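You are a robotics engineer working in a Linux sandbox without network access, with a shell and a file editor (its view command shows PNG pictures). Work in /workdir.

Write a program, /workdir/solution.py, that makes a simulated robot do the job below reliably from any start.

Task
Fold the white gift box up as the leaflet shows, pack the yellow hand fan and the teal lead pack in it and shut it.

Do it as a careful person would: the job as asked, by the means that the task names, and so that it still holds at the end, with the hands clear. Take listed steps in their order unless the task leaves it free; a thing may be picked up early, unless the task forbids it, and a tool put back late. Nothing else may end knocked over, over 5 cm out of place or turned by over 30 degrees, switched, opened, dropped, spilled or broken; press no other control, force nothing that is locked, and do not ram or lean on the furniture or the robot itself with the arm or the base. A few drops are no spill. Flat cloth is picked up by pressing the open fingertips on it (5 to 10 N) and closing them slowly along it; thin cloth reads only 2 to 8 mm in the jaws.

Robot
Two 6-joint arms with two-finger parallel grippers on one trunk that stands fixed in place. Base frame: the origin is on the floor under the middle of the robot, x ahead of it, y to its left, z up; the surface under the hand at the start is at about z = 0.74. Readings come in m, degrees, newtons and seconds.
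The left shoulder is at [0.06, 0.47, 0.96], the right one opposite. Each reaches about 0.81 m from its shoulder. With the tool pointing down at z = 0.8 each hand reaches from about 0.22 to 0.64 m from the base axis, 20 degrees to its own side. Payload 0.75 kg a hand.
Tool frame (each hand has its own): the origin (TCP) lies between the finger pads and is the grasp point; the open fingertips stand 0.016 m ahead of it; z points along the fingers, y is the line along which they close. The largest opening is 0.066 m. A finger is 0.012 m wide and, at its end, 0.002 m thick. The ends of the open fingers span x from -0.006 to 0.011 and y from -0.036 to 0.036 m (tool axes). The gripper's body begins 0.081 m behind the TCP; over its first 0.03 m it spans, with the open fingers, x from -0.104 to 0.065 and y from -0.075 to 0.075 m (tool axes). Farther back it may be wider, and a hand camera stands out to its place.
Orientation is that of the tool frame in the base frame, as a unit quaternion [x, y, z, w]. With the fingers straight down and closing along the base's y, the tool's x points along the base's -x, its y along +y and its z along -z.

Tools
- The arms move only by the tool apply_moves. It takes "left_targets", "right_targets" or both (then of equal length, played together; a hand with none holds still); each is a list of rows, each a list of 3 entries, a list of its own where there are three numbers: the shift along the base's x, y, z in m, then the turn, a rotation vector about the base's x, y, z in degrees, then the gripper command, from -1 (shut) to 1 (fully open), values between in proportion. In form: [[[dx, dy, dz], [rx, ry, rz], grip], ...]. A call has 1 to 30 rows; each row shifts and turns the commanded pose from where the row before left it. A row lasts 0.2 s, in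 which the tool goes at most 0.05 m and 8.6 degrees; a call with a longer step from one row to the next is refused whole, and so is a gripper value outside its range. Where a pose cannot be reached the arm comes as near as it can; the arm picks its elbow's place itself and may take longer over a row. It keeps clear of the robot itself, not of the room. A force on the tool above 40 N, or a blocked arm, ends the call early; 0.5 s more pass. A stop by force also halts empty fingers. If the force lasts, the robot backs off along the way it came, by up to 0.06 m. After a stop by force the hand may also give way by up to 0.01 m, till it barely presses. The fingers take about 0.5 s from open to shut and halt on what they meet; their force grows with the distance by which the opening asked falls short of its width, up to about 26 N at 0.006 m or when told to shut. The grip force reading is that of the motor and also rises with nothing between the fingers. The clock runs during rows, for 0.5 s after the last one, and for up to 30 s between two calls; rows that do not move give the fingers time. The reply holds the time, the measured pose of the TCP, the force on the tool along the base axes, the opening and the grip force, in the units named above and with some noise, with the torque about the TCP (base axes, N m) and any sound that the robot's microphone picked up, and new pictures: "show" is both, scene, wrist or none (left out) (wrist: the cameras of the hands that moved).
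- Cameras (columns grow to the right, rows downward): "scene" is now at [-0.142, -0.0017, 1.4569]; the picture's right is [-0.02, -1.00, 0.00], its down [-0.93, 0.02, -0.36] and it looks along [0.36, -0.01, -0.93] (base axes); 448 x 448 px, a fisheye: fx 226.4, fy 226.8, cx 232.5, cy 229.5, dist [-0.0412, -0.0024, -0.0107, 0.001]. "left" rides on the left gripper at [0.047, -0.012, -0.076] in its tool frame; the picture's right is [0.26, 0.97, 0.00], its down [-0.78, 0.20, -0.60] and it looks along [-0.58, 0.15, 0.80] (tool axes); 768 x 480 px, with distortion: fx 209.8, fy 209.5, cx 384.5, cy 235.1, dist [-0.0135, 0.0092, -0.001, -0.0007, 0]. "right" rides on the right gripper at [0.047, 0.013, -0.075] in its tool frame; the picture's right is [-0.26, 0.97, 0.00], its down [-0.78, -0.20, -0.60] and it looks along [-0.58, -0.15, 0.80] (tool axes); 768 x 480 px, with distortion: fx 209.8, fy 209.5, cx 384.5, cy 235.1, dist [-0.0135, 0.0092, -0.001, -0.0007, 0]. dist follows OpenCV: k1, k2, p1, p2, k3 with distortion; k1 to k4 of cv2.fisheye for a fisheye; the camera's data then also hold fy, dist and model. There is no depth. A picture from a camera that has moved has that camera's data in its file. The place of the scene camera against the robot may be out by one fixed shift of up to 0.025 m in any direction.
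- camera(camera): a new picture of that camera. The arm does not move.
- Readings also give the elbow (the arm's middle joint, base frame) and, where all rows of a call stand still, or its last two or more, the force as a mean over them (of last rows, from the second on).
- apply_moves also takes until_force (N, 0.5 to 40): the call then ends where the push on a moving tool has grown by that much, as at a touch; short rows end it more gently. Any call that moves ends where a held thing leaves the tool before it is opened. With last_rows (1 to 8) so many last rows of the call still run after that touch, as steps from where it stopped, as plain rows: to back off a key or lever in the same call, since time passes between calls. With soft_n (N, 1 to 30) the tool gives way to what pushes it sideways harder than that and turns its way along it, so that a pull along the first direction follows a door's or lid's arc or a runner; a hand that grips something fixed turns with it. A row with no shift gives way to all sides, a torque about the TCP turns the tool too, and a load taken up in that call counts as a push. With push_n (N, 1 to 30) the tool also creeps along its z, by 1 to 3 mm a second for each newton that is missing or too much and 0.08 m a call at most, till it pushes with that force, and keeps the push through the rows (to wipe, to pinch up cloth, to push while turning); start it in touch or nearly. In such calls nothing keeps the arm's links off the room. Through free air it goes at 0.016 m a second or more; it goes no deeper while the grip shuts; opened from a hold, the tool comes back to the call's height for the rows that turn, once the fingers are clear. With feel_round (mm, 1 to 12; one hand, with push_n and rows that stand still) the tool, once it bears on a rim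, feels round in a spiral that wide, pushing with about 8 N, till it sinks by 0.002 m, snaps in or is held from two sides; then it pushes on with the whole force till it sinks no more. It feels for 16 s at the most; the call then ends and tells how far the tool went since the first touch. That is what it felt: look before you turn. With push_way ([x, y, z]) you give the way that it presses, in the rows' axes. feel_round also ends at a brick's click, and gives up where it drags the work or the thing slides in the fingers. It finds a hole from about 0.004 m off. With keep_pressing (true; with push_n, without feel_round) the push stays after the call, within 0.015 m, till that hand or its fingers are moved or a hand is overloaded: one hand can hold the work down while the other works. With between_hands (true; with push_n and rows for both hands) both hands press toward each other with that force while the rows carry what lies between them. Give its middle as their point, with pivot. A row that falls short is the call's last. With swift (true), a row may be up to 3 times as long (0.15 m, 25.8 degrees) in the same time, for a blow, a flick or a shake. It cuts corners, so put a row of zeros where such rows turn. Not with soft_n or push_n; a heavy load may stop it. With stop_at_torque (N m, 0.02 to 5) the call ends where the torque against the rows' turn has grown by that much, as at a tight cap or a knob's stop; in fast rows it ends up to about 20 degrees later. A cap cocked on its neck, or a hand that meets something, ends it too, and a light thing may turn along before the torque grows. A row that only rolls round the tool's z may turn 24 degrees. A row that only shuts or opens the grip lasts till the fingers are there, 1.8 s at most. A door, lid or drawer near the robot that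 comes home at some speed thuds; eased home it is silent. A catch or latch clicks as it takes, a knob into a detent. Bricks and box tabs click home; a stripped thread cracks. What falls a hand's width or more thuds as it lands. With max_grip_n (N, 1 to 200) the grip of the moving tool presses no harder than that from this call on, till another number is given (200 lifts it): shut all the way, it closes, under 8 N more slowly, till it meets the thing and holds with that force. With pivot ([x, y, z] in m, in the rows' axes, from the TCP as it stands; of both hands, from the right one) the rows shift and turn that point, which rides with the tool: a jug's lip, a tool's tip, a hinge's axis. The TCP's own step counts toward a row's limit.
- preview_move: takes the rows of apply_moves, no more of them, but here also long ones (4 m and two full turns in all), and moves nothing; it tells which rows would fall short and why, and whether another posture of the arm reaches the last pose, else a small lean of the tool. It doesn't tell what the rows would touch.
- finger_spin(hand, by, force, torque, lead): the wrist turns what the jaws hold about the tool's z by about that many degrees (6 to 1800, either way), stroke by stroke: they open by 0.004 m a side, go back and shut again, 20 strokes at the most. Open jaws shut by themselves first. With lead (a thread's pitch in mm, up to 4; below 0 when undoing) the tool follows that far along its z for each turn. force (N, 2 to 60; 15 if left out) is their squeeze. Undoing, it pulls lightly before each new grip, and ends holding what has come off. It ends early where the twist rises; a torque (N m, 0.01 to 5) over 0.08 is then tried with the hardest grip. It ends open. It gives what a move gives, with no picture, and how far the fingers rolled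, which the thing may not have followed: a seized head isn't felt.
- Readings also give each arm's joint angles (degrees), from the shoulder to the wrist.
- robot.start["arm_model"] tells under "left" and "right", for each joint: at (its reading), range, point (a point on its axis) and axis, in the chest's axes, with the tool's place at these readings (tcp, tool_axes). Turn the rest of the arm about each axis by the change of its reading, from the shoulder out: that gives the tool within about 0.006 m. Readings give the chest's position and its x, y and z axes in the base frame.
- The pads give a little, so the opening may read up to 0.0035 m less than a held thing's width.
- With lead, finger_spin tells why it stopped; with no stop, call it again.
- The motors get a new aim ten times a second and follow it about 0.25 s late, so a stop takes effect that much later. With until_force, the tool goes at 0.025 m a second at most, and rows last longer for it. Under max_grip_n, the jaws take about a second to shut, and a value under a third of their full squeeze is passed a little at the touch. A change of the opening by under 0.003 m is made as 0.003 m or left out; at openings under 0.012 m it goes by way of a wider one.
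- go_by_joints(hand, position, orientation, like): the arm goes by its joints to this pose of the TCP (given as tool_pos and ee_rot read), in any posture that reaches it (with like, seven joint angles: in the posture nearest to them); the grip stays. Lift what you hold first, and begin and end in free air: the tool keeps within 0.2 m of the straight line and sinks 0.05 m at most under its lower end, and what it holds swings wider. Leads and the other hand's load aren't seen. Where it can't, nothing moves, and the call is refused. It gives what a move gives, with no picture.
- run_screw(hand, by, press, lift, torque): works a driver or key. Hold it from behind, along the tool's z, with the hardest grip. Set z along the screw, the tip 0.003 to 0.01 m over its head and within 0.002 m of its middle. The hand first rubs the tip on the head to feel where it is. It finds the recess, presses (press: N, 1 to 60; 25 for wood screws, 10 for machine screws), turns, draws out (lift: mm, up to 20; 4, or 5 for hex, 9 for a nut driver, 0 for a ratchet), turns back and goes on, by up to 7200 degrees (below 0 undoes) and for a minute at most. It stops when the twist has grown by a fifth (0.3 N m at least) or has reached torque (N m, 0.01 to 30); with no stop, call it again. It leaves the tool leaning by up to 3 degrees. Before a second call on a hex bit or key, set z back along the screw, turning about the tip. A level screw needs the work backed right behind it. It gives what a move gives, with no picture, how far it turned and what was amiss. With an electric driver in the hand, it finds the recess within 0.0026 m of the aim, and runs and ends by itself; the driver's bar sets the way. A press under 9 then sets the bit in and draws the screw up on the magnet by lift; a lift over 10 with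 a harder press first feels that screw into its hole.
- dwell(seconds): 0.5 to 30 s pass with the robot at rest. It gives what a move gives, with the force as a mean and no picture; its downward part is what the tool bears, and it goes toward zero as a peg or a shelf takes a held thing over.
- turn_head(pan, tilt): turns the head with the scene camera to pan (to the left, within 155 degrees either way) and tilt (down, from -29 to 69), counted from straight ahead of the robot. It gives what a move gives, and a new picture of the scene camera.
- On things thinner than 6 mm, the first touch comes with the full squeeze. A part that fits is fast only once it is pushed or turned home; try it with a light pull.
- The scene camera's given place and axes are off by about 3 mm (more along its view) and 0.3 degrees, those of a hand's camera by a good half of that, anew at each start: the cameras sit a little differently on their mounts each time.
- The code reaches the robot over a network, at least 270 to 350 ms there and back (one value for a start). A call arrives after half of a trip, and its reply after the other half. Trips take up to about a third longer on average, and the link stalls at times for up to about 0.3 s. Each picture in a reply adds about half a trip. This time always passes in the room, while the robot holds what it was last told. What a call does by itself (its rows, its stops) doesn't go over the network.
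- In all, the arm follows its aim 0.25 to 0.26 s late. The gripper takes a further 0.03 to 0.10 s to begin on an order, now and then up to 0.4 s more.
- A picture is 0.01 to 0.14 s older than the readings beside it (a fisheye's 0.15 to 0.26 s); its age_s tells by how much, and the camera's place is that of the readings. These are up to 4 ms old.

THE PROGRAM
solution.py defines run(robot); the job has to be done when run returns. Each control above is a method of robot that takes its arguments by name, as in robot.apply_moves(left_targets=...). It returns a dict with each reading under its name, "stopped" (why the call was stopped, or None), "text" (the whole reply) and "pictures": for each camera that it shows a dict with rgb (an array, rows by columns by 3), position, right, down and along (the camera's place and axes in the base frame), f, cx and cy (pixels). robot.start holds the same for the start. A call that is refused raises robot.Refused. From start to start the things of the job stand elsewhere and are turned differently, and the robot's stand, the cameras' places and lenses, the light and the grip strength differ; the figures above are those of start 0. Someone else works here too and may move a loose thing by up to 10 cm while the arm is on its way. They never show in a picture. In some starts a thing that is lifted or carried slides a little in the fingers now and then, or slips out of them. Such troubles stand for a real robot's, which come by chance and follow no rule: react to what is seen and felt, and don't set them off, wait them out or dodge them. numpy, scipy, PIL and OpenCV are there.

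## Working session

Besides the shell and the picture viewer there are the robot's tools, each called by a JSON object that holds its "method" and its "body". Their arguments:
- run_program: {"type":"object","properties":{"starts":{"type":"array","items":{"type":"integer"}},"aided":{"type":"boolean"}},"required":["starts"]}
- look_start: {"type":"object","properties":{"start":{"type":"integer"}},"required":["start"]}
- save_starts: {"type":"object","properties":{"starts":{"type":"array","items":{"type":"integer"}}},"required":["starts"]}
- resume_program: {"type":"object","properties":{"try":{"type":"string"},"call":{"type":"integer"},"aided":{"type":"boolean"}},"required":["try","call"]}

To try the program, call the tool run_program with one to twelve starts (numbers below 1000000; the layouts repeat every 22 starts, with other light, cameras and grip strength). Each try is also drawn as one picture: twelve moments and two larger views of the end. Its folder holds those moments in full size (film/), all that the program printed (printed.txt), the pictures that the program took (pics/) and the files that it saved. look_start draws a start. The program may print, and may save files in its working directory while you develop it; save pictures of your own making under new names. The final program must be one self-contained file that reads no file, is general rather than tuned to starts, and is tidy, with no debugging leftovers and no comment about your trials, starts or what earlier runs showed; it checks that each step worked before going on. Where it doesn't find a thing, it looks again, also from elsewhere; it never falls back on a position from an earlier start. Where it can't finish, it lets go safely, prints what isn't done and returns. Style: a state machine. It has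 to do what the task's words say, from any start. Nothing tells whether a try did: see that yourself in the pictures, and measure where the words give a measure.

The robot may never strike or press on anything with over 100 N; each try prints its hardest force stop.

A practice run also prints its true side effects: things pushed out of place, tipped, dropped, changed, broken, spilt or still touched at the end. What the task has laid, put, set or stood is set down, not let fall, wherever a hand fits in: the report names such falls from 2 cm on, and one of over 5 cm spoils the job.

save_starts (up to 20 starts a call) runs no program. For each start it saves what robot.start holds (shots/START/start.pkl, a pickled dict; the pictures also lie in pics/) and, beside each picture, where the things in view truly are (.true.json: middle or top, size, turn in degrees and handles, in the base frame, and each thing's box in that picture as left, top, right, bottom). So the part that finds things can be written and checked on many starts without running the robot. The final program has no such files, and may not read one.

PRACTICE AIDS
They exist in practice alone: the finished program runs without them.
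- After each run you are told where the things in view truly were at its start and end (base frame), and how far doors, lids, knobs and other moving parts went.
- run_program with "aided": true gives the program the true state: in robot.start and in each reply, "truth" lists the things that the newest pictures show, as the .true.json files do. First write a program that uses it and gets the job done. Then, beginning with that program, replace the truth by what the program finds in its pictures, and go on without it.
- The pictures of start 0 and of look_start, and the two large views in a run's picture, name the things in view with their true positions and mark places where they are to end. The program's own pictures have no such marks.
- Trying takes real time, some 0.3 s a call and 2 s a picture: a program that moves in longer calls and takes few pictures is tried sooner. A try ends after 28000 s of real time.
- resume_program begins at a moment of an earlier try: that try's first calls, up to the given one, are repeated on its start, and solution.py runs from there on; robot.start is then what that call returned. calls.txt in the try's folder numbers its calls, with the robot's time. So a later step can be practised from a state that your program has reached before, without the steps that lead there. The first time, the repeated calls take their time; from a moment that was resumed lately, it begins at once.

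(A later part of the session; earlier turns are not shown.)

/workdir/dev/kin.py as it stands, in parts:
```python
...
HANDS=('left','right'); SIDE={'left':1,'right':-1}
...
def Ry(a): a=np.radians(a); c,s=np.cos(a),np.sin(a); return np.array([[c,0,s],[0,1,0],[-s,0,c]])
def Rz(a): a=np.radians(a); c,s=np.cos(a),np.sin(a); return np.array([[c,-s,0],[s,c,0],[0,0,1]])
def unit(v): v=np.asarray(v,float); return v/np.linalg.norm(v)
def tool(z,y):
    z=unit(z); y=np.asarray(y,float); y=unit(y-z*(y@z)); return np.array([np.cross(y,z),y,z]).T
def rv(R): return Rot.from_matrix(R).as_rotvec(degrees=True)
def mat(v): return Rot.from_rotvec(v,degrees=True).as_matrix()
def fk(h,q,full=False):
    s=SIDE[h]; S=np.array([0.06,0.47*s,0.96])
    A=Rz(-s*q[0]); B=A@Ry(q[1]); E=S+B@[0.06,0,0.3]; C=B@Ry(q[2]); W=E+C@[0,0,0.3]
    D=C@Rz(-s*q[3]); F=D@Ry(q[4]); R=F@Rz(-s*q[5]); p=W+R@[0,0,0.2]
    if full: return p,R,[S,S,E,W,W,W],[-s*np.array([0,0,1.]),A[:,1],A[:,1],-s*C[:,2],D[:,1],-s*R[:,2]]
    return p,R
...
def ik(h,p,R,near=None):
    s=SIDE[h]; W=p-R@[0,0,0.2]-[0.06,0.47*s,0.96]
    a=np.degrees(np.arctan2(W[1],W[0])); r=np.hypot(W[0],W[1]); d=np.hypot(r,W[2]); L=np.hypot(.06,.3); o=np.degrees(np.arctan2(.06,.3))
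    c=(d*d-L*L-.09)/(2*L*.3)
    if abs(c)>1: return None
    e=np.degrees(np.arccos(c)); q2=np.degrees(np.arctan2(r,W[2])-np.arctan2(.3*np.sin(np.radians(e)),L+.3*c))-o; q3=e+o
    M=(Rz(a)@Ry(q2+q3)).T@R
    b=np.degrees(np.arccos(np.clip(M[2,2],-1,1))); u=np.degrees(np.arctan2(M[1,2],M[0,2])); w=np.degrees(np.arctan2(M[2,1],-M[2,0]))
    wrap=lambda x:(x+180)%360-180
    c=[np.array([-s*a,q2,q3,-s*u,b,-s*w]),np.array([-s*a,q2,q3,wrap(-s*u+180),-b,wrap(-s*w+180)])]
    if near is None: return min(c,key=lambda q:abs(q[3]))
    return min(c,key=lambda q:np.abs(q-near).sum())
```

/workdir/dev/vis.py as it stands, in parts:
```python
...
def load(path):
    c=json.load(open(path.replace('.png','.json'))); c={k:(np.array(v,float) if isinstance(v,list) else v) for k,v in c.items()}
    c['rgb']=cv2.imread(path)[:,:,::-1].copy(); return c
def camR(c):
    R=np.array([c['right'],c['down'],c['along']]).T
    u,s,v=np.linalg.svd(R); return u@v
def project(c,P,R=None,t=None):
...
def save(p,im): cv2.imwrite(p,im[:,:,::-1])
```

View /workdir/v.png

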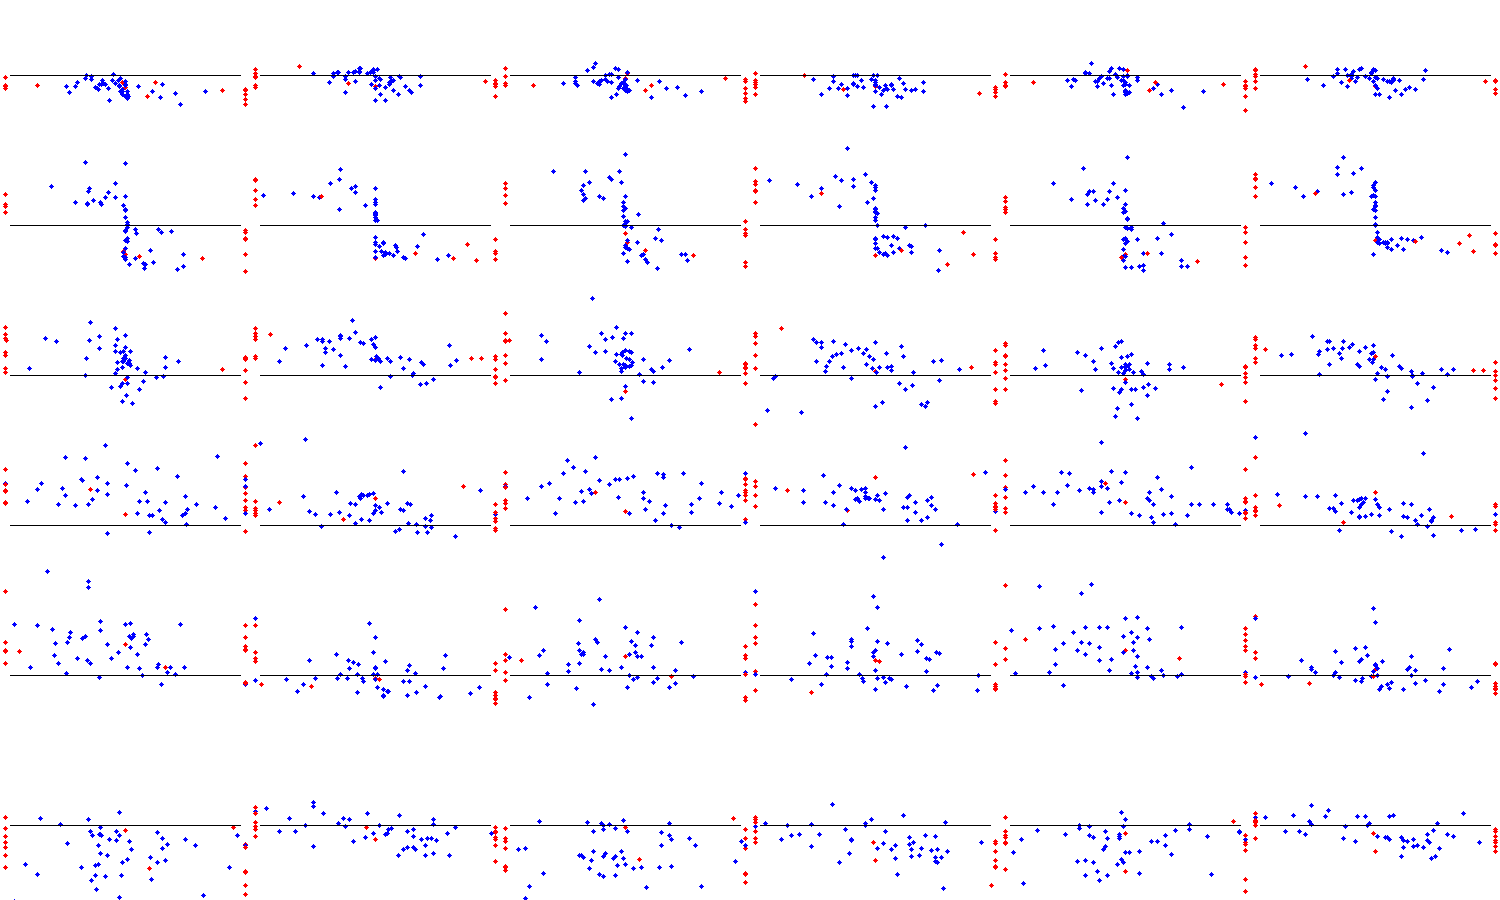

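```bash
cd /workdir/dev; cat > an2.py <<'E'
import pickle,sys
from kin import *
from scipy.optimize import least_squares
np.set_printoptions(precision=2,suppress=True,linewidth=200)
def jac(h,q):
    p,R,P,A=fk(h,q,True); return np.array([np.r_[np.cross(a,p-o),a] for o,a in zip(P,A)]).T
def grav(h,q):
    p,R,P,A=fk(h,q,True); J=jac(h,q)
    pts=[(P[1]+P[2])/2,(P[2]+P[3])/2,P[3]+R[:,2]*0.08]; mm=[0.8,0.8,0.9]; upto=[2,3,6]
    t=np.zeros(6)
    for x,m,u in zip(pts,mm,upto):
        for j in range(u): t[j]+=A[j]@np.cross(x-P[j],[0,0,-9.8*m])
    return t
import cv2
img=np.full((6*120,6*250,3),255,np.uint8); col=0
for st in (13,7,15):
  L=pickle.load(open(f'../runs/006_start{st}/log.pkl','rb'))
  for h in HANDS:
    Q=np.array([np.array(l['r'][h+'_joint angles'])[[0,1,3,4,5,6]] for l in L])
    P=[(np.array(l['r'][h+'_tool_pos']),Rot.from_quat(l['r'][h+'_ee_rot']).as_matrix()) for l in L]
    Qm=np.array([ik(h,*p,near=q) for p,q in zip(P,Q)])
    T=np.array([jac(h,q).T@np.r_[l['r'][h+'_ft_force'],l['r'][h+'_moment']] for l,q in zip(L,Q)])
    G=np.array([grav(h,q) for q in Q])
    dQ=np.diff(Q,axis=0,prepend=Q[:1]); sm=np.array([l['tag']=='small' for l in L])
    def err(x): return Qm-np.array([ik(h,l['cmd'][h][0]+x[:3]/1000,l['cmd'][h][1]@mat(x[3:6]),near=q) for l,q in zip(L,Q)])
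    ok=sm[:,None]&(np.abs(dQ)>0.25)
    def res(x):
        E=err(x); return ((E+np.sign(dQ)*x[6:12]-G*x[12:18])*ok).ravel()
    f=least_squares(res,np.zeros(18),loss='soft_l1',f_scale=0.1,diff_step=1e-3); x=f.x
    print(st,h,'off',x[:6],'b',x[6:12],'g',x[12:17],'res',np.median(np.abs(f.fun.reshape(-1,6)),0),np.std(f.fun.reshape(-1,6),0)); E=err(x)
    print('   Qm-Q',np.mean(Qm-Q,0),np.std(Qm-Q,0),'kp',np.array([np.polyfit(E[:,j],T[:,j],1)[0] for j in range(6)]))
    for j in range(6):
        for a,b,c in zip(dQ[:,j],E[:,j],sm): cv2.circle(img,(int(col*250+125+np.clip(a,-6,6)*20),int(j*120+60-b*30)),2,(255,0,0) if c else (0,0,255),-1)
        cv2.line(img,(col*250+10,j*120+60),(col*250+240,j*120+60),(0,0,0))
    col+=1
cv2.imwrite('../v.png',img)
E
python3 an2.py; python3 -c "
import pickle
L=pickle.load(open('../runs/006_start13/log.pkl','rb'))
print([ (l['r']['time_s']) for l in L[:12]])
print(L[5]['r']['text'])"
```

```text
13 left off [-0.78  0.31  9.79  1.17 -0.64  0.08] b [0.11 1.03 0.39 0.15 0.31 0.19] g [-151.17    0.18    0.14    1.01    0.11] res [0.   0.   0.   0.06 0.09 0.09] [0.07 0.1  0.11 0.28 0.15 0.31]
   Qm-Q [-0.   -0.12  0.1   0.03 -0.02  0.02] [0.04 0.04 0.07 0.12 0.07 0.14] kp [ 1.19  0.5   3.96  0.15 -0.42  0.01]
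13 right off [ 0.64  0.7   7.73 -0.6  -1.    0.06] b [0.13 1.06 0.35 0.12 0.22 0.23] g [-6.46  0.15  0.19  0.41  0.32] res [0.02 0.   0.05 0.06 0.03 0.09] [0.07 0.1  0.16 0.18 0.14 0.21]
   Qm-Q [-0.   -0.12  0.1  -0.   -0.01  0.05] [0.03 0.04 0.06 0.08 0.07 0.08] kp [ 0.74  0.51  3.45 -0.07 -0.41  0.04]
7 left off [ 0.45 -1.24  7.43  1.03 -0.78  0.07] b [0.1  1.06 0.28 0.14 0.21 0.11] g [-72.08   0.13   0.25   0.8   -0.08] res [0.02 0.   0.   0.1  0.06 0.12] [0.09 0.17 0.28 0.21 0.22 0.25]
   Qm-Q [-0.01 -0.12  0.13  0.02 -0.04  0.01] [0.04 0.05 0.06 0.1  0.08 0.11] kp [ 0.52  0.56  2.3   0.05 -0.72  0.03]
7 right off [-0.69 -0.97  9.32 -0.98 -0.7  -0.02] b [0.08 1.16 0.3  0.12 0.14 0.19] g [23.54  0.23  0.04  0.59  1.66] res [0.03 0.   0.07 0.07 0.05 0.1 ] [0.11 0.16 0.25 0.23 0.2  0.26]
   Qm-Q [-0.01 -0.12  0.1   0.01 -0.01  0.04] [0.04 0.04 0.06 0.09 0.07 0.1 ] kp [ 0.37  0.44  3.46  0.05 -0.14  0.05]
15 left off [ 0.09 -1.55 10.7   1.1  -0.86  0.21] b [0.12 1.04 0.26 0.15 0.3  0.05] g [36.44  0.15  0.16  0.43  0.24] res [0.   0.   0.02 0.08 0.09 0.05] [0.08 0.09 0.14 0.21 0.16 0.23]
   Qm-Q [-0.01 -0.12  0.12  0.   -0.02  0.04] [0.04 0.04 0.05 0.13 0.08 0.14] kp [ 0.69  0.63  3.97  0.   -0.44  0.02]
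15 right off [-0.8   0.13  8.5  -0.69 -0.8  -0.03] b [0.11 1.12 0.41 0.11 0.22 0.26] g [-15.27   0.22   0.07   0.66   0.41] res [0.01 0.   0.06 0.05 0.05 0.05] [0.09 0.12 0.17 0.15 0.15 0.2 ]
   Qm-Q [-0.01 -0.13  0.11  0.01 -0.03  0.04] [0.04 0.04 0.07 0.07 0.08 0.08] kp [ 0.27  0.45  3.56 -0.   -0.67  0.06]
[2.9, 4.7, 6.3, 7.4, 10.7, 12.5, 13.7, 14.9, 17.9, 19.5, 20.9, 22.4]
time_s: 12.5
left_tool_pos: [0.4316, 0.1568, 0.9268]
left_ee_rot: [0.583, 0.804, -0.057, -0.1]
left_ft_force: [1.4, -0.8, -2.5]
left_mean force: [1.11, -0.94, -2.81]
left_moment: [-0.05, -0.01, -0.02]
left_width: 0.0659
left_grip_force: 0.0
left_joint angles: [37.3, 36.8, 0.0, 61.4, 6.8, 93.1, -34.9]
left_elbow: [0.241, 0.3319, 1.1641]
right_tool_pos: [0.444, -0.2286, 0.8874]
right_ee_rot: [-0.418, 0.898, 0.088, -0.103]
right_ft_force: [0.9, 0.5, 2.2]
right_mean force: [0.94, 0.73, 2.97]
right_moment: [-0.03, 0.26, 0.06]
right_width: 0.0659
right_grip_force: 0.2
right_joint angles: [27.5, 32.0, 0.0, 78.1, 10.7, 81.6, -25.1]
right_elbow: [0.246, -0.3729, 1.1831]
left joints allow a turn about the tool's z of: [140.0, -210.0]
right joints allow a turn about the tool's z of: [200.0, -150.0]
chest position: [-0.0, -0.0001, 0.96]
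chest axes: [[1.0, 0.0, 0.0], [0.0, 1.0, 0.0], [0.0, 0.0, 1.0]]
head pan, tilt: [-12.3, 58.3]
```

```bash
cd /workdir/dev; cat > an3.py <<'E'
import pickle,sys
from kin import *
from vis import *
from scipy.optimize import least_squares
np.set_printoptions(precision=2,suppress=True,linewidth=200)
half=np.array([(-128.5,15),(-128.5,138),(-113,164),(-60,164),(-55,158),None or (-53.5,170),(-53.5,198),(-50,199),(-50,272),(50,272),(50,199),(53.5,198),(53.5,170),(55,158),(60,164),(113,164),(128.5,138),(129,116),(135,135),(150,158),(175,176),(203,176),(228,115),(233,108),(290,108),(302,95),(302,0)])
use=[0,2,5,8,7,9,11,14,23,25]
def segs():
    S=[]
    for s in(1,-1):
        for i in use: S.append((half[i]*[1,s],half[i+1]*[1,s]))
    return S
def samples(S,step=5):
    P=[];N=[]
    for k,(a,b) in enumerate(S):
        n=max(int(np.linalg.norm(b-a)/step),2); t=(np.arange(n)+.5)/n; t=0.1+0.8*t
        d=unit(b-a); s=1 if k<len(S)//2 else -1
        P+=list(a+t[:,None]*(b-a)); N+=[np.array([-d[1],d[0]])*s]*n
    return np.array(P),np.array(N)
def green(rgb):
    f=rgb.astype(np.float32); return f
def fit(c,box,yaw,rng=(40,25,12,6,3,3)):
    P,N=samples(segs()); Rb=Rz(yaw)
    W=lambda p:np.c_[p/1000,np.zeros(len(p))]@Rb.T+[box[0],box[1],0.741]
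    R,t=camR(c),c['position'].copy(); im=cv2.GaussianBlur(c['rgb'].astype(np.float32),(0,0),0.7)
    for r in rng:
        uv=project(c,W(P),R,t); n=project(c,W(P+N),R,t)-uv
        tt=project(c,W(P+N[:,::-1]*[1,-1]),R,t)-uv; tt/=np.linalg.norm(tt,axis=1)[:,None]+1e-9
        n=n-tt*(n*tt).sum(1)[:,None]; n/=np.linalg.norm(n,axis=1)[:,None]+1e-9
        s=np.arange(-r-4,r+4.1,0.5); g=(uv[:,None]+s[None,:,None]*n[:,None]).astype(np.float32)
        v=cv2.remap(im,g[...,0],g[...,1],cv2.INTER_LINEAR)
        red=v[...,0]; d=red[:,:-16][:,:]*0
        gr=(red[:,6:-10]-red[:,10:-6]); out=v[:,16:]; inn=v[:,:-16]
        isg=(out[...,1]>out[...,0]*1.35+4)&(inn[...,0]>0.8*inn[...,1])&(inn[...,0]>70)
        gr=gr*isg; k=gr.argmax(1); ok=(gr.max(1)>20)&(k>0)&(k<gr.shape[1]-1)&((W(P)-t)@R[:,2]>0.03)
        i=np.arange(len(k)); k=np.clip(k,1,gr.shape[1]-2); a,b,cc=gr[i,k-1],gr[i,k],gr[i,k+1]
        off=s[8:-8][k]+0.25*(a-cc)/np.minimum(a-2*b+cc,-1e-6)*((a>0)&(cc>0))
        e=uv+off[:,None]*n
        R0,t0=camR(c),c['position']
        f=least_squares(lambda x:np.r_[((project(c,W(P[ok]),mat(x[:3])@R0,t0+x[3:]/1000)-e[ok])*n[ok]).sum(1),x[:3]/3,x[3:]/10],np.r_[rv(R@R0.T),(t-t0)*1000],loss='cauchy',f_scale=max(r/6,0.5))
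        R,t=mat(f.x[:3])@R0,t0+f.x[3:]/1000
    return R,t,ok.sum(),np.median(np.abs(f.fun[:-6]))
if __name__=='__main__':
    L=pickle.load(open('../runs/006_start13/log.pkl','rb')); acc=0;wt=0
    for l in L:
        for h,c in (l['r'].get('pictures') or {}).items():
            R,t,n,e=fit(c,[0.332,-0.047],0)
            print(h[0],rv(R@camR(c).T),(t-c['position'])*1000,n,round(e,2),end=' | ')
            if n>60 and e<0.7:
                X,Y=np.meshgrid(np.arange(0.32,-0.14,-0.0005),np.arange(0.29,-0.29,-0.0005),indexing='ij')
                Pw=np.stack([X+0.332,Y-0.047,X*0+0.741],-1); uv=project(c,Pw,R,t).astype(np.float32)
                im=cv2.remap(c['rgb'],uv[...,0],uv[...,1],cv2.INTER_CUBIC).astype(np.float32)
                dark=cv2.dilate(cv2.morphologyEx((im.max(2)<50).astype(np.uint8),cv2.MORPH_OPEN,np.ones((15,15))),np.ones((41,41)))
                w=(1-dark)*(t[2]-0.741)**3/np.linalg.norm(Pw-t,axis=2)**9*((Pw-t)@R[:,2]>0.03)
                acc=acc+im*w[...,None]; wt=wt+w
    im=np.clip(acc/(wt[...,None]+1e-9),0,255).astype(np.uint8); np.save('/tmp/mosaic.npy',im)
    for s in(1,-1):
        for p in half: cv2.circle(im,(int((290-p[1]*s)*2),int((320-p[0])*2)),2,(255,0,0),-1)
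    save('../v.png',im)
E
python3 an3.py
```

```text
r [-1.9   0.3  -1.07] [ 4.22 -1.81 -5.27] 72 0.08 | l [ 2.23 -3.99 -3.27] [-5.59  1.27 -6.68] 178 0.21 | r [-1.91  1.57  0.11] [ 3.65  2.46 -2.91] 147 0.16 | l [ 0.38 -3.42 -3.37] [-2.33 -5.36 -2.51] 164 0.23 | r [-2.91  1.31 -0.16] [ 4.21  0.88 -5.24] 123 0.24 | l [ 1.78 -3.91 -3.68] [-4.94 -4.38 -0.14] 133 0.25 | r [-0.44  1.86  0.94] [ 1.91  6.18 -3.94] 142 0.15 | l [ 1.6  -4.41 -2.98] [-4.93 -2.64 -4.74] 108 0.07 | r [-0.72  2.19  1.02] [ 3.73 -1.19 -5.34] 128 0.25 | l [ 1.38 -4.27 -3.6 ] [-0.27 -3.14 -1.18] 171 0.21 | r [-2.95  0.97 -0.59] [ 5.84  2.28 -3.53] 109 0.34 | l [ 1.72 -2.71 -3.89] [-4.61 -5.97  2.62] 73 0.21 | r [-0.46  2.09  1.19] [ 4.04  0.31 -4.36] 163 0.14 | l [ 0.84 -3.88 -4.05] [-3.98 -3.04 -1.92] 192 0.3 | r [-1.66  1.44  0.35] [ 1.81  2.63 -3.2 ] 143 0.18 | l [ 1.6  -3.24 -3.37] [-4.03 -4.77 -0.63] 121 0.42 | r [-0.65  0.9   0.38] [  2.03  -4.13 -11.28] 150 0.46 | l [ 1.71 -4.6  -3.04] [-5.62  0.83 -7.16] 180 0.25 | r [-0.67  2.12  1.26] [ 3.34 -0.02 -3.69] 201 0.18 | l [ 1.65 -4.42 -2.82] [-4.96 -2.75 -5.38] 119 0.14 | r [-2.1   0.54 -0.91] [ 4.8  -1.98 -6.8 ] 89 0.14 | l [ 0.6  -3.47 -3.82] [-5.22 -2.   -3.79] 205 0.38 | r [-1.89  1.58 -0.01] [ 3.87 -3.84 -5.45] 116 0.27 | l [ 2.94 -3.75 -2.94] [-8.25 -3.25 -1.36] 129 0.29 | r [0.01 1.82 1.42] [ 5.05  4.25 -6.61] 129 0.2 | l [ 0.88 -3.89 -3.82] [-1.68 -1.73 -2.11] 173 0.25 | r [0.08 1.88 1.08] [ 4.04  5.41 -5.02] 104 0.25 | l [ 1.44 -4.42 -3.03] [-4.8  -3.62 -4.2 ] 116 0.1 | r [-1.62  1.17 -0.03] [ 3.14 -1.7  -6.94] 151 0.31 | l [ 1.42 -4.2  -3.51] [-5.79 -1.39 -3.82] 196 0.32 | r [-1.9   0.08 -0.98] [ 7.89  0.27 -5.28] 130 0.16 | l [ 2.14 -4.58 -2.35] [-16.61  -6.3    1.44] 122 0.25 | 
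```

View /workdir/v.png

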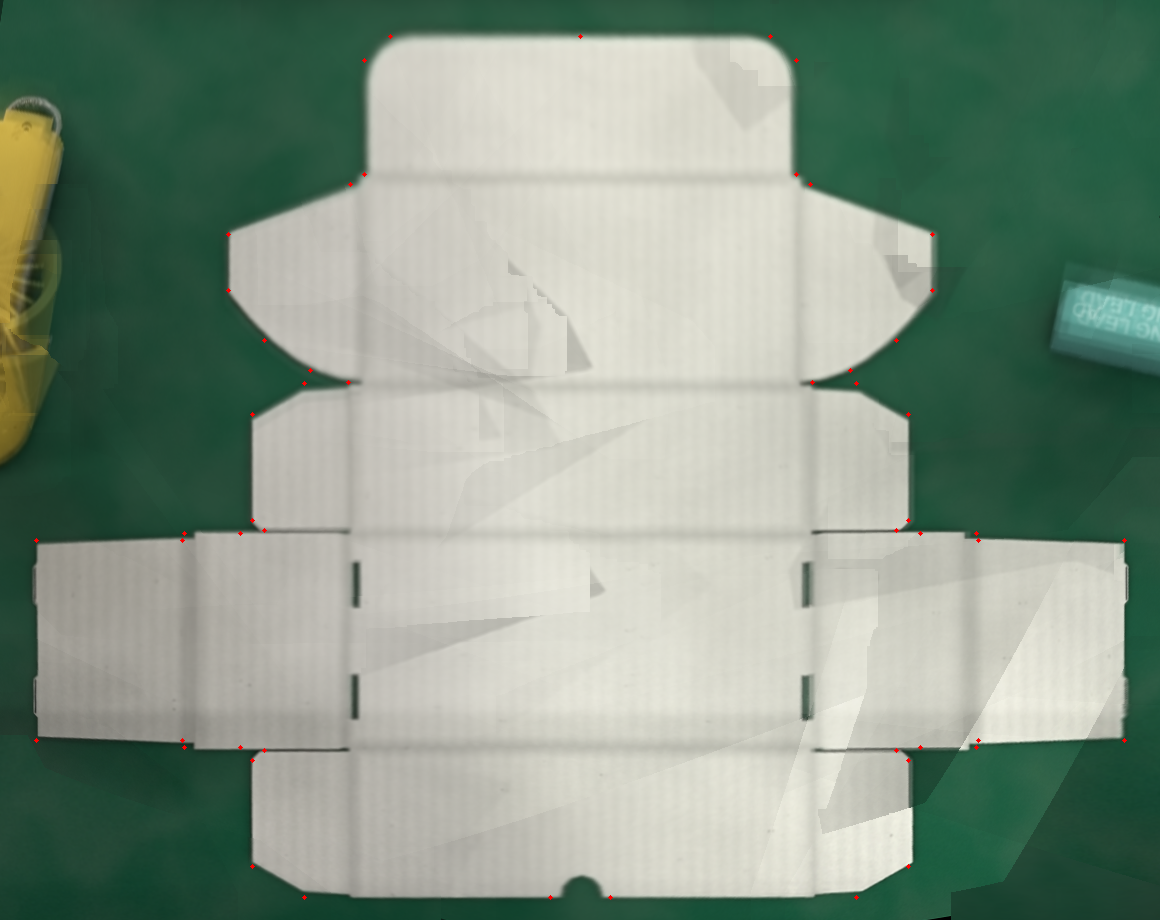

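```bash
cd /workdir/dev; cat > an4.py <<'E'
import pickle
from kin import *
from scipy.optimize import least_squares
np.set_printoptions(precision=4,suppress=True,linewidth=200)
D=[]
for st in (13,7,15):
  for l in pickle.load(open(f'../runs/006_start{st}/log.pkl','rb')):
    for h in HANDS: D.append((h,np.array(l['r'][h+'_joint angles'])[[0,1,3,4,5,6]],np.array(l['r'][h+'_tool_pos'])))
def f(x):
    o=[]
    for h,q,p in D:
        s=SIDE[h];A=Rz(-s*q[0]); B=A@Ry(q[1]); C=B@Ry(q[2]); R=C@Rz(-s*q[3])@Ry(q[4])@Rz(-s*q[5])
        o.append(np.array([0.06,0.47*s,x[0]])+B@[x[1],0,x[2]]+C@[0,0,x[3]]+R@[0,0,x[4]]-p)
    return np.ravel(o)*1000
r=least_squares(f,[.96,.06,.3,.3,.2]); print(r.x,r.fun.std())
E
python3 an4.py
```

```text
[0.96   0.0595 0.3001 0.3001 0.1998] 0.2654047730919711
```

```bash
cd /workdir/dev; sed -i 's/B@\[0.06,0,0.3\]/B@[0.05955,0,0.3]/; s/np.hypot(.06,.3)/np.hypot(.05955,.3)/; s/np.arctan2(.06,.3)/np.arctan2(.05955,.3)/; s/\[0,0,0.2\]/[0,0,0.1998]/g' kin.py
cat > mot1.py <<'E'
import pickle,time
BAND=np.array([0.11,1.07,0.33,0.13,0.23,0.18])
class M:
    def __init__(s,robot):
        s.robot=robot; s.r=robot.start; s.log=[]; s.cmd={}; s.g={}; s.des={}; s.lean={}; s.bias={}; s.quiet=False
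        for h in HANDS: s.sync(h); s.g[h]=float(np.clip(s.r[h+'_width']/0.033-1,-1,1)); s.bias[h]=np.zeros(6)
        s.t0=time.time()
    def q(s,h): return np.array(s.r[h+'_joint angles'])[[0,1,3,4,5,6]]
    def pose(s,h): return np.array(s.r[h+'_tool_pos']),Rot.from_quat(s.r[h+'_ee_rot']).as_matrix()
    def sync(s,h): s.cmd[h]=s.pose(h); s.des[h]=s.pose(h); s.lean[h]=np.zeros(6)
    def jump(s,h,p,R):
        s.r=s.robot.go_by_joints(hand=h,position=list(map(float,p)),orientation=Rot.from_matrix(R).as_quat().tolist())
        s.cmd[h]=(np.array(p),R); s.des[h]=s.pose(h); s.lean[h]=np.clip((ik(h,np.array(p),R,s.q(h))-s.q(h))/BAND,-1,1); s.rec('jump')
    def go(s,left=None,right=None,v=0.025,w=6,still=1,tag='',learn=False,**kw):
        tg={h:t for h,t in(('left',left),('right',right)) if t is not None}
        tg={h:(t if isinstance(t,list) else [t]) for h,t in tg.items()}
        rows={h:[] for h in tg}; cur={h:s.des[h] for h in tg}; q={h:ik(h,*cur[h],s.q(h)) for h in tg}
        for i in range(max(len(t) for t in tg.values())):
            d={}
            for h,t in tg.items():
                p,R,g=t[min(i,len(t)-1)]; p=np.array(p,float)
                d[h]=(p-cur[h][0],rv(R@cur[h][1].T),float(np.clip(g,-1,1))); s.g[h]=d[h][2]
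            n=int(max(max(np.linalg.norm(a)/v,np.linalg.norm(b)/w) for a,b,g in d.values())-1e-6)+1
            for h,(a,b,g) in d.items():
                for k in range(1,n+1):
                    P=(cur[h][0]+a*k/n,mat(b*k/n)@cur[h][1]); qn=ik(h,*P,q[h]); assert qn is not None,('reach',h,P[0])
                    s.lean[h]=np.clip(s.lean[h]+(qn-q[h])/0.04,-1,1); q[h]=qn
                    C=fk(h,qn+BAND*s.lean[h]+s.bias[h]); dp=C[0]-s.cmd[h][0]; dr=rv(C[1]@s.cmd[h][1].T)
                    f=min(1,0.049/(np.linalg.norm(dp)+1e-9),8.5/(np.linalg.norm(dr)+1e-9)); dp*=f; dr*=f
                    rows[h].append([dp.tolist(),dr.tolist(),g]); s.cmd[h]=(s.cmd[h][0]+dp,mat(dr)@s.cmd[h][1])
                cur[h]=P
        for h in tg: rows[h]+=[[[0,0,0],[0,0,0],s.g[h]]]*still; s.des[h]=cur[h]
        N=len(rows[h]); show=kw.pop('show','none')
        for i in range(0,N,30):
            s.r=s.robot.apply_moves(**{h+'_targets':rows[h][i:i+30] for h in tg},show=show if i+30>=N else 'none',**kw)
            if s.r['stopped'] or 'out of reach' in s.r['text']: break
        if s.r['stopped'] or 'out of reach' in s.r['text']:
            print('STOP',s.r['stopped'],[l for l in s.r['text'].split('\n') if 'reach' in l])
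            for h in tg: s.sync(h)
        for h in tg:
            p,R=s.pose(h)
            if not s.quiet: print(tag,h[0],'t',s.r['time_s'],'p',np.round(p*1000,1),'err',np.round((p-cur[h][0])*1000,1),'dq',np.round(s.q(h)-q[h],1),'F',np.round(s.r[h+'_ft_force']).astype(int),'w',s.r[h+'_width'])
            if learn and not s.r['stopped']: s.bias[h]+=learn*(q[h]-s.q(h))
        s.rec(tag); return s.r
    def rec(s,tag):
        s.log.append(dict(tag=tag,cmd=dict(s.cmd),des=dict(s.des),r=dict(s.r)))
        snd=[l for l in s.r['text'].split('\n') if 'sound' in l or 'click' in l or 'hear' in l]
        if snd: print('SOUND',snd)
        if s.r.get('truth'):
            a=s.angles()
            if a!=getattr(s,'last',None): print('   T',*a); s.last=a
    def things(s):
        return {x['name'].replace('white gift box','').strip() or 'box':x for x in s.r.get('truth') or []}
    def angles(s):
        T=s.things()
        return (T['box']['centre'],T['box']['yaw'],T['box'].get('tilt')) if 'box' in T else None,' '.join('%s=%.0f'%(''.join(w[0] for w in n.split())+('' if n!='lid' else 'id'),t['now']) for n,t in sorted(T.items()) if 'now' in t and abs(t['now'])>0.5)
    def cam(s,c,tag=''):
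        r=s.robot.camera(camera=c); s.r={**s.r,**r}; s.rec(tag); return r['pictures'][c]
    def done(s):
        pickle.dump(s.log,open('log.pkl','wb')); print('real',time.time()-s.t0)
def run(robot):
    m=M(robot)
    try: body(m)
    finally: m.done()
E
cat > e4.py <<'E'
def body(m):
    c=np.array([0.332,-0.047,0.74])
    D=tool([0,0,-1],[0,1,0])
    Rr=tool([0,0.3,-1],[0,1,0])
    m.jump('left',c+[0,0.29,0.2],D); m.jump('right',c+[0,-0.05,0.2],Rr)
    m.go(left=(c+[0,0.29,0.04],D,-1),right=(c+[0,-0.03,0.04],Rr,-1),learn=1)
    m.go(left=(c+[0,0.285,0.024],D,-1),right=(c+[0,-0.03,0.024],Rr,-1),learn=1)
    m.go(left=(c+[0,0.285,0.0155],D,-1),right=(c+[0,-0.03,0.012],Rr,-1),v=0.004)
    m.go(left=(c+[0,0.285,0.0155],D,-0.5),still=3,show='both')
    m.go(left=(c+[0,0.285,0.0155],D,-0.3),still=3,show='wrist')
    for y,z in((0.284,0.02),(0.282,0.03),(0.275,0.045),(0.26,0.065),(0.23,0.08),(0.19,0.08),(0.15,0.07),(0.13,0.07),(0.2,0.07)):
        m.go(left=(c+[0,y,z],D,-0.3),v=0.005,show='wrist' if z in(0.03,0.08) else 'none')
    m.cam('right')
E
../mk kin.py mot1.py e4.py
```

```text
(no output)
```

{"method": "run_program", "body": {"starts": [13], "aided": true}}

```text
start 13: the program ran to its end; ended at 34 s after 17 calls; force stops 1, the hardest at 40 N; side effects: gift box is still touched; picture: runs/007_start13/film.png
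truly, at the start (base frame, m): white gift box middle [0.332, -0.047, 0.741], turned -90.0 degrees; yellow hand fan middle [0.507, 0.245, 0.774], turned -12.0 degrees; white gift box inside top [0.336, -0.047, 0.742], turned -90.0 degrees; teal lead pack middle [0.48, -0.331, 0.751], turned 77.0 degrees; white gift box right outer wall middle [0.332, -0.203, 0.741], turned to -0.0 degrees (shut 90.0, open 0.0); white gift box right wall top middle [0.332, -0.243, 0.741], turned to 0.0 degrees (shut 90.0, open 0.0); white gift box right inner wall middle [0.332, -0.282, 0.741], turned to 0.0 degrees (shut 90.0, open 0.0); white gift box right back ear middle [0.421, -0.187, 0.741], turned to 0.0 degrees (shut 90.0, open 0.0); white gift box left front ear middle [0.242, 0.093, 0.741], turned to -0.0 degrees (shut 90.0, open 0.0); white gift box left outer wall middle [0.332, 0.109, 0.741], turned to -0.0 degrees (shut 90.0, open 0.0); white gift box right front ear middle [0.242, -0.187, 0.741], turned to -0.0 degrees (shut 90.0, open 0.0); white gift box left wall top middle [0.332, 0.149, 0.741], turned to 0.0 degrees (shut 90.0, open 0.0); white gift box front wall middle [0.241, -0.047, 0.741], turned to -0.0 degrees (shut 90.0, open 0.0); white gift box left inner wall middle [0.332, 0.188, 0.741], turned to 0.0 degrees (shut 90.0, open 0.0); white gift box right lid wing middle [0.512, -0.185, 0.741], turned to 0.0 degrees (shut 90.0, open 0.0); white gift box left back ear middle [0.421, 0.093, 0.741], turned to 0.0 degrees (shut 90.0, open 0.0)
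truly, at the end (base frame, m): white gift box middle [0.334, -0.059, 0.741], turned -89.0 degrees; yellow hand fan middle [0.507, 0.245, 0.774], turned -12.0 degrees; white gift box inside top [0.338, -0.059, 0.742], turned -89.0 degrees; teal lead pack middle [0.48, -0.331, 0.751], turned 77.0 degrees; white gift box left wall top middle [0.332, 0.137, 0.741], turned to 0.2 degrees (shut 90.0, open 0.0); white gift box left inner wall middle [0.332, 0.176, 0.741], turned to 0.1 degrees (shut 90.0, open 0.0); white gift box left outer wall middle [0.333, 0.097, 0.741], turned to 0.1 degrees (shut 90.0, open 0.0); white gift box front wall middle [0.243, -0.059, 0.741], turned to 0.4 degrees (shut 90.0, open 0.0); white gift box back wall middle [0.425, -0.058, 0.741], turned to 0.0 degrees (shut 90.0, open 0.0); white gift box left back ear middle [0.422, 0.082, 0.741], turned to 0.2 degrees (shut 90.0, open 0.0); white gift box left front ear middle [0.243, 0.08, 0.741], turned to 0.3 degrees (shut 90.0, open 0.0); white gift box right outer wall middle [0.335, -0.215, 0.741], turned to 0.0 degrees (shut 90.0, open 0.0); white gift box right front ear middle [0.246, -0.199, 0.741], turned to 0.6 degrees (shut 90.0, open 0.0); white gift box right back ear middle [0.424, -0.198, 0.741], turned to 0.6 degrees (shut 90.0, open 0.0); white gift box right wall top middle [0.336, -0.254, 0.741], turned to -0.0 degrees (shut 90.0, open 0.0); white gift box lid middle [0.515, -0.057, 0.741], turned to -0.0 degrees (shut 90.0, open 0.0)
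truly, parts that move: white gift box right outer wall turns from 90 (shut) to 0 (open) degrees: -0 at the start, -0 to -0 on the way, 0 at the end; white gift box right wall top turns from 90 (shut) to 0 (open) degrees: 0 at the start, 0 to 0 on the way, -0 at the end; white gift box right inner wall turns from 90 (shut) to 0 (open) degrees: 0 at the start, 0 to 0 on the way, 0 at the end; white gift box right back ear turns from 90 (shut) to 0 (open) degrees: 0 at the start, 0 to 0.6 on the way, 0.6 at the end; white gift box left front ear turns from 90 (shut) to 0 (open) degrees: -0 at the start, -0 to 0.4 on the way, 0.3 at the end; white gift box left outer wall turns from 90 (shut) to 0 (open) degrees: -0 at the start, -0 to 0.1 on the way, 0.1 at the end; white gift box right front ear turns from 90 (shut) to 0 (open) degrees: -0 at the start, -0 to 0.6 on the way, 0.6 at the end; white gift box left wall top turns from 90 (shut) to 0 (open) degrees: 0 at the start, 0 to 0.3 on the way, 0.2 at the end
   T ([0.332, -0.047, 0.741], -90.0, 0) 
 l t 6.1 p [328.4 247.1 771.6] err [-3.6  4.1 -8.4] dq [-0.1  1.4 -0.   0.   0.3 -0. ] F [ 2 -1  3] w 0.0
 r t 6.1 p [328.  -82.5 768.1] err [ -4.   -5.5 -11.9] dq [ 0.   1.2  0.4 -0.3  0.   0.3] F [-4 -5  3] w 0.0
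 l t 7.3 p [330.2 238.4 764.4] err [-1.8  0.4  0.4] dq [ 0.2 -0.3  0.4 -0.4 -0.2  0.6] F [-4  5  4] w 0.0
 r t 7.3 p [331.3 -77.  763.2] err [-0.7  0.  -0.8] dq [ 0.  -0.   0.2  0.3 -0.2 -0.1] F [-3 -3  3] w 0.0
 l t 9.0 p [331.4 237.  756.8] err [-0.6 -1.   1.3] dq [-0.1 -0.1 -0.1  0.7  0.3 -1.1] F [-10   8  12] w 0.0
 r t 9.0 p [332.4 -75.5 759.4] err [0.4 1.5 7.4] dq [ 0.  -0.8 -0.3 -0.2  0.9  0.3] F [-10 -13  19] w 0.0
   T ([0.332, -0.046, 0.741], -90.0, 0) 
STOP stopped in row 1 (right hand): the force on the tool passed its limit at 40 N (the readings are from after the stop); the commanded pose is now the measured one []
 l t 10.1 p [331.6 235.1 757.3] err [-0.4 -2.9  1.8] dq [ 0.1 -0.1 -0.2  0.8  0.1 -0.5] F [-1 -2  1] w 0.0151
   T ([0.333, -0.055, 0.741], -90.0, 0) rbe=1 rfe=1
 l t 12.1 p [332.1 235.6 757.3] err [ 0.1 -2.4  1.8] dq [ 0.  -0.1 -0.2  0.7  0.  -0.7] F [-3 -3  5] w 0.0223
   T ([0.334, -0.059, 0.741], -90.0, 0) rbe=1 rfe=1
 l t 13.5 p [335.3 234.8 765.8] err [ 3.3 -2.2  5.8] dq [-0.2 -0.9 -0.1  0.4 -0.1 -1.3] F [-1  1 -6] w 0.0227
 l t 15.2 p [336.  233.6 776.2] err [ 4.  -1.4  6.2] dq [-0.3 -0.9 -0.1  0.4  0.1 -1.4] F [ 0  1 -6] w 0.0227
 l t 17.2 p [335.7 226.4 790.7] err [ 3.7 -1.6  5.7] dq [-0.4 -0.7 -0.2  0.4 -0.1 -1.5] F [ 0  2 -6] w 0.0227
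 l t 19.3 p [334.8 211.4 810.2] err [ 2.8 -1.6  5.2] dq [-0.3 -0.7 -0.1  0.3 -0.1 -1.2] F [-1  1 -5] w 0.0227
 l t 21.8 p [334.4 181.7 824.3] err [ 2.4 -1.3  4.3] dq [-0.1 -0.5 -0.2  0.   0.  -0.8] F [-6  7  0] w 0.0227
 l t 24.6 p [335.7 142.3 823.5] err [ 3.7 -0.7  3.5] dq [-0.3 -0.3 -0.2  0.  -0.1 -1. ] F [-5  6  0] w 0.0227
 l t 27.7 p [335.  102.9 813.4] err [ 3.  -0.1  3.4] dq [-0.3 -0.4 -0.1  0.  -0.2 -1.1] F [-5  8  1] w 0.0227
 l t 29.5 p [334.3  82.6 812.7] err [ 2.3 -0.4  2.7] dq [-0.2 -0.3 -0.1  0.  -0.2 -0.9] F [-5  9  0] w 0.0227
   T ([0.334, -0.059, 0.741], -89.0, 0) rbe=1 rfe=1
 l t 33.5 p [336.7 149.8 814.8] err [ 4.7 -3.2  4.8] dq [-0.3 -0.2 -0.9  0.2  0.3 -1.2] F [ 6 -7 -3] w 0.0227
real 44.938804149627686
```

```bash
cd /workdir/dev; cat > e5.py <<'E'
def body(m):
    m.quiet=True
    D=tool([0,0,-1],[0,1,0])
    m.jump('left',[0.33,0.22,1.0],D)
    m.jump('right',[0.33,-0.06,0.93],D)
    # left camera looks along -y at the right hand
    L=tool([0,-np.sin(np.radians(55)),-np.cos(np.radians(55))],[1,0,0])
    m.go(left=([0.345,0.075,0.98],L,1))
    for a,g in((0,1),(45,1),(90,1),(90,-1),(-90,-1),(-90,1)):
        m.go(right=([0.33,-0.06,0.93],Rz(a)@D,g),still=3); m.cam('left',str(a))
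E
../mk kin.py mot1.py e5.py
```

```text
(no output)
```

{"method": "run_program", "body": {"starts": [13]}}

```text
start 13: the program ran to its end; ended at 31 s after 16 calls; force stops 0; side effects: none; picture: runs/008_start13/film.png
truly, at the start (base frame, m): white gift box middle [0.332, -0.047, 0.741], turned -90.0 degrees; yellow hand fan middle [0.507, 0.245, 0.774], turned -12.0 degrees; white gift box inside top [0.336, -0.047, 0.742], turned -90.0 degrees; teal lead pack middle [0.48, -0.331, 0.751], turned 77.0 degrees; white gift box right outer wall middle [0.332, -0.203, 0.741], turned to -0.0 degrees (shut 90.0, open 0.0); white gift box right wall top middle [0.332, -0.243, 0.741], turned to 0.0 degrees (shut 90.0, open 0.0); white gift box right inner wall middle [0.332, -0.282, 0.741], turned to 0.0 degrees (shut 90.0, open 0.0); white gift box right back ear middle [0.421, -0.187, 0.741], turned to 0.0 degrees (shut 90.0, open 0.0); white gift box left front ear middle [0.242, 0.093, 0.741], turned to -0.0 degrees (shut 90.0, open 0.0); white gift box left outer wall middle [0.332, 0.109, 0.741], turned to -0.0 degrees (shut 90.0, open 0.0); white gift box right front ear middle [0.242, -0.187, 0.741], turned to -0.0 degrees (shut 90.0, open 0.0); white gift box left wall top middle [0.332, 0.149, 0.741], turned to 0.0 degrees (shut 90.0, open 0.0); white gift box front wall middle [0.241, -0.047, 0.741], turned to -0.0 degrees (shut 90.0, open 0.0); white gift box left inner wall middle [0.332, 0.188, 0.741], turned to 0.0 degrees (shut 90.0, open 0.0); white gift box right lid wing middle [0.512, -0.185, 0.741], turned to 0.0 degrees (shut 90.0, open 0.0); white gift box left back ear middle [0.421, 0.093, 0.741], turned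 to 0.0 degrees (shut 90.0, open 0.0)
truly, at the end (base frame, m): white gift box middle [0.332, -0.047, 0.741], turned -90.0 degrees; yellow hand fan middle [0.507, 0.245, 0.774], turned -12.0 degrees; white gift box inside top [0.336, -0.047, 0.742], turned -90.0 degrees; teal lead pack middle [0.48, -0.331, 0.751], turned 77.0 degrees; white gift box front wall middle [0.241, -0.047, 0.741], turned to -0.0 degrees (shut 90.0, open 0.0); white gift box back wall middle [0.423, -0.047, 0.741], turned to -0.0 degrees (shut 90.0, open 0.0); white gift box right outer wall middle [0.332, -0.203, 0.741], turned to -0.0 degrees (shut 90.0, open 0.0); white gift box left outer wall middle [0.332, 0.109, 0.741], turned to -0.0 degrees (shut 90.0, open 0.0); white gift box right front ear middle [0.242, -0.187, 0.741], turned to -0.0 degrees (shut 90.0, open 0.0); white gift box right back ear middle [0.421, -0.187, 0.741], turned to 0.0 degrees (shut 90.0, open 0.0); white gift box left back ear middle [0.421, 0.093, 0.741], turned to 0.0 degrees (shut 90.0, open 0.0); white gift box left front ear middle [0.242, 0.093, 0.741], turned to -0.0 degrees (shut 90.0, open 0.0); white gift box right wall top middle [0.332, -0.243, 0.741], turned to 0.0 degrees (shut 90.0, open 0.0); white gift box left inner wall middle [0.332, 0.188, 0.741], turned to 0.0 degrees (shut 90.0, open 0.0); white gift box lid middle [0.513, -0.047, 0.741], turned to -0.0 degrees (shut 90.0, open 0.0); white gift box right inner wall middle [0.332, -0.282, 0.741], turned to 0.0 degrees (shut 90.0, open 0.0)
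truly, parts that move: white gift box right outer wall turns from 90 (shut) to 0 (open) degrees: -0 at the start, -0 to -0 on the way, -0 at the end; white gift box right wall top turns from 90 (shut) to 0 (open) degrees: 0 at the start, 0 to 0 on the way, 0 at the end; white gift box right inner wall turns from 90 (shut) to 0 (open) degrees: 0 at the start, 0 to 0 on the way, 0 at the end; white gift box right back ear turns from 90 (shut) to 0 (open) degrees: 0 at the start, 0 to 0 on the way, 0 at the end; white gift box left front ear turns from 90 (shut) to 0 (open) degrees: -0 at the start, -0 to -0 on the way, -0 at the end; white gift box left outer wall turns from 90 (shut) to 0 (open) degrees: -0 at the start, -0 to -0 on the way, -0 at the end; white gift box right front ear turns from 90 (shut) to 0 (open) degrees: -0 at the start, -0 to -0 on the way, -0 at the end; white gift box left wall top turns from 90 (shut) to 0 (open) degrees: 0 at the start, 0 to 0 on the way, 0 at the end
real 38.445343255996704
```

```bash
cd /workdir; cat > dev/sheet.py <<'E'
import sys,glob
from PIL import Image, ImageDraw
import numpy as np
run=sorted(glob.glob('/workdir/runs/'+sys.argv[1]+'*'))[-1]; cols=int(sys.argv[2]); sc=float(sys.argv[3])
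fs=[]
for a in sys.argv[4:]:
    fs+=sorted(f for f in glob.glob(f'{run}/pics/*{a}*.png'))
w,h=int(768*sc),int(480*sc)
W=Image.new('RGB',(w*cols,h*((len(fs)-1)//cols+1)))
for i,f in enumerate(fs):
    im=Image.open(f)
    if 'scene' in f: im=im.crop((112,70,352,220))
    else: im=im.rotate(180)
    im=im.resize((w,h),Image.BICUBIC); im=Image.fromarray((255*(np.array(im)/255)**0.75).astype(np.uint8))
    ImageDraw.Draw(im).text((4,4),f.split('/')[-1][:-4],fill=(255,255,0)); W.paste(im,(i%cols*w,i//cols*h))
W.save('/workdir/v.png'); print(len(fs))
E
python3 dev/sheet.py 008 2 1 '00[1-9]_left' '01*_left'; ls runs/008*/pics
```

```text
5
000_left.json
000_left.png
000_right.json
000_right.png
000_scene.json
000_scene.png
006_left.json
006_left.png
009_left.json
009_left.png
011_left.json
011_left.png
014_left.json
014_left.png
018_left.json
018_left.png
020_left.json
020_left.png
```

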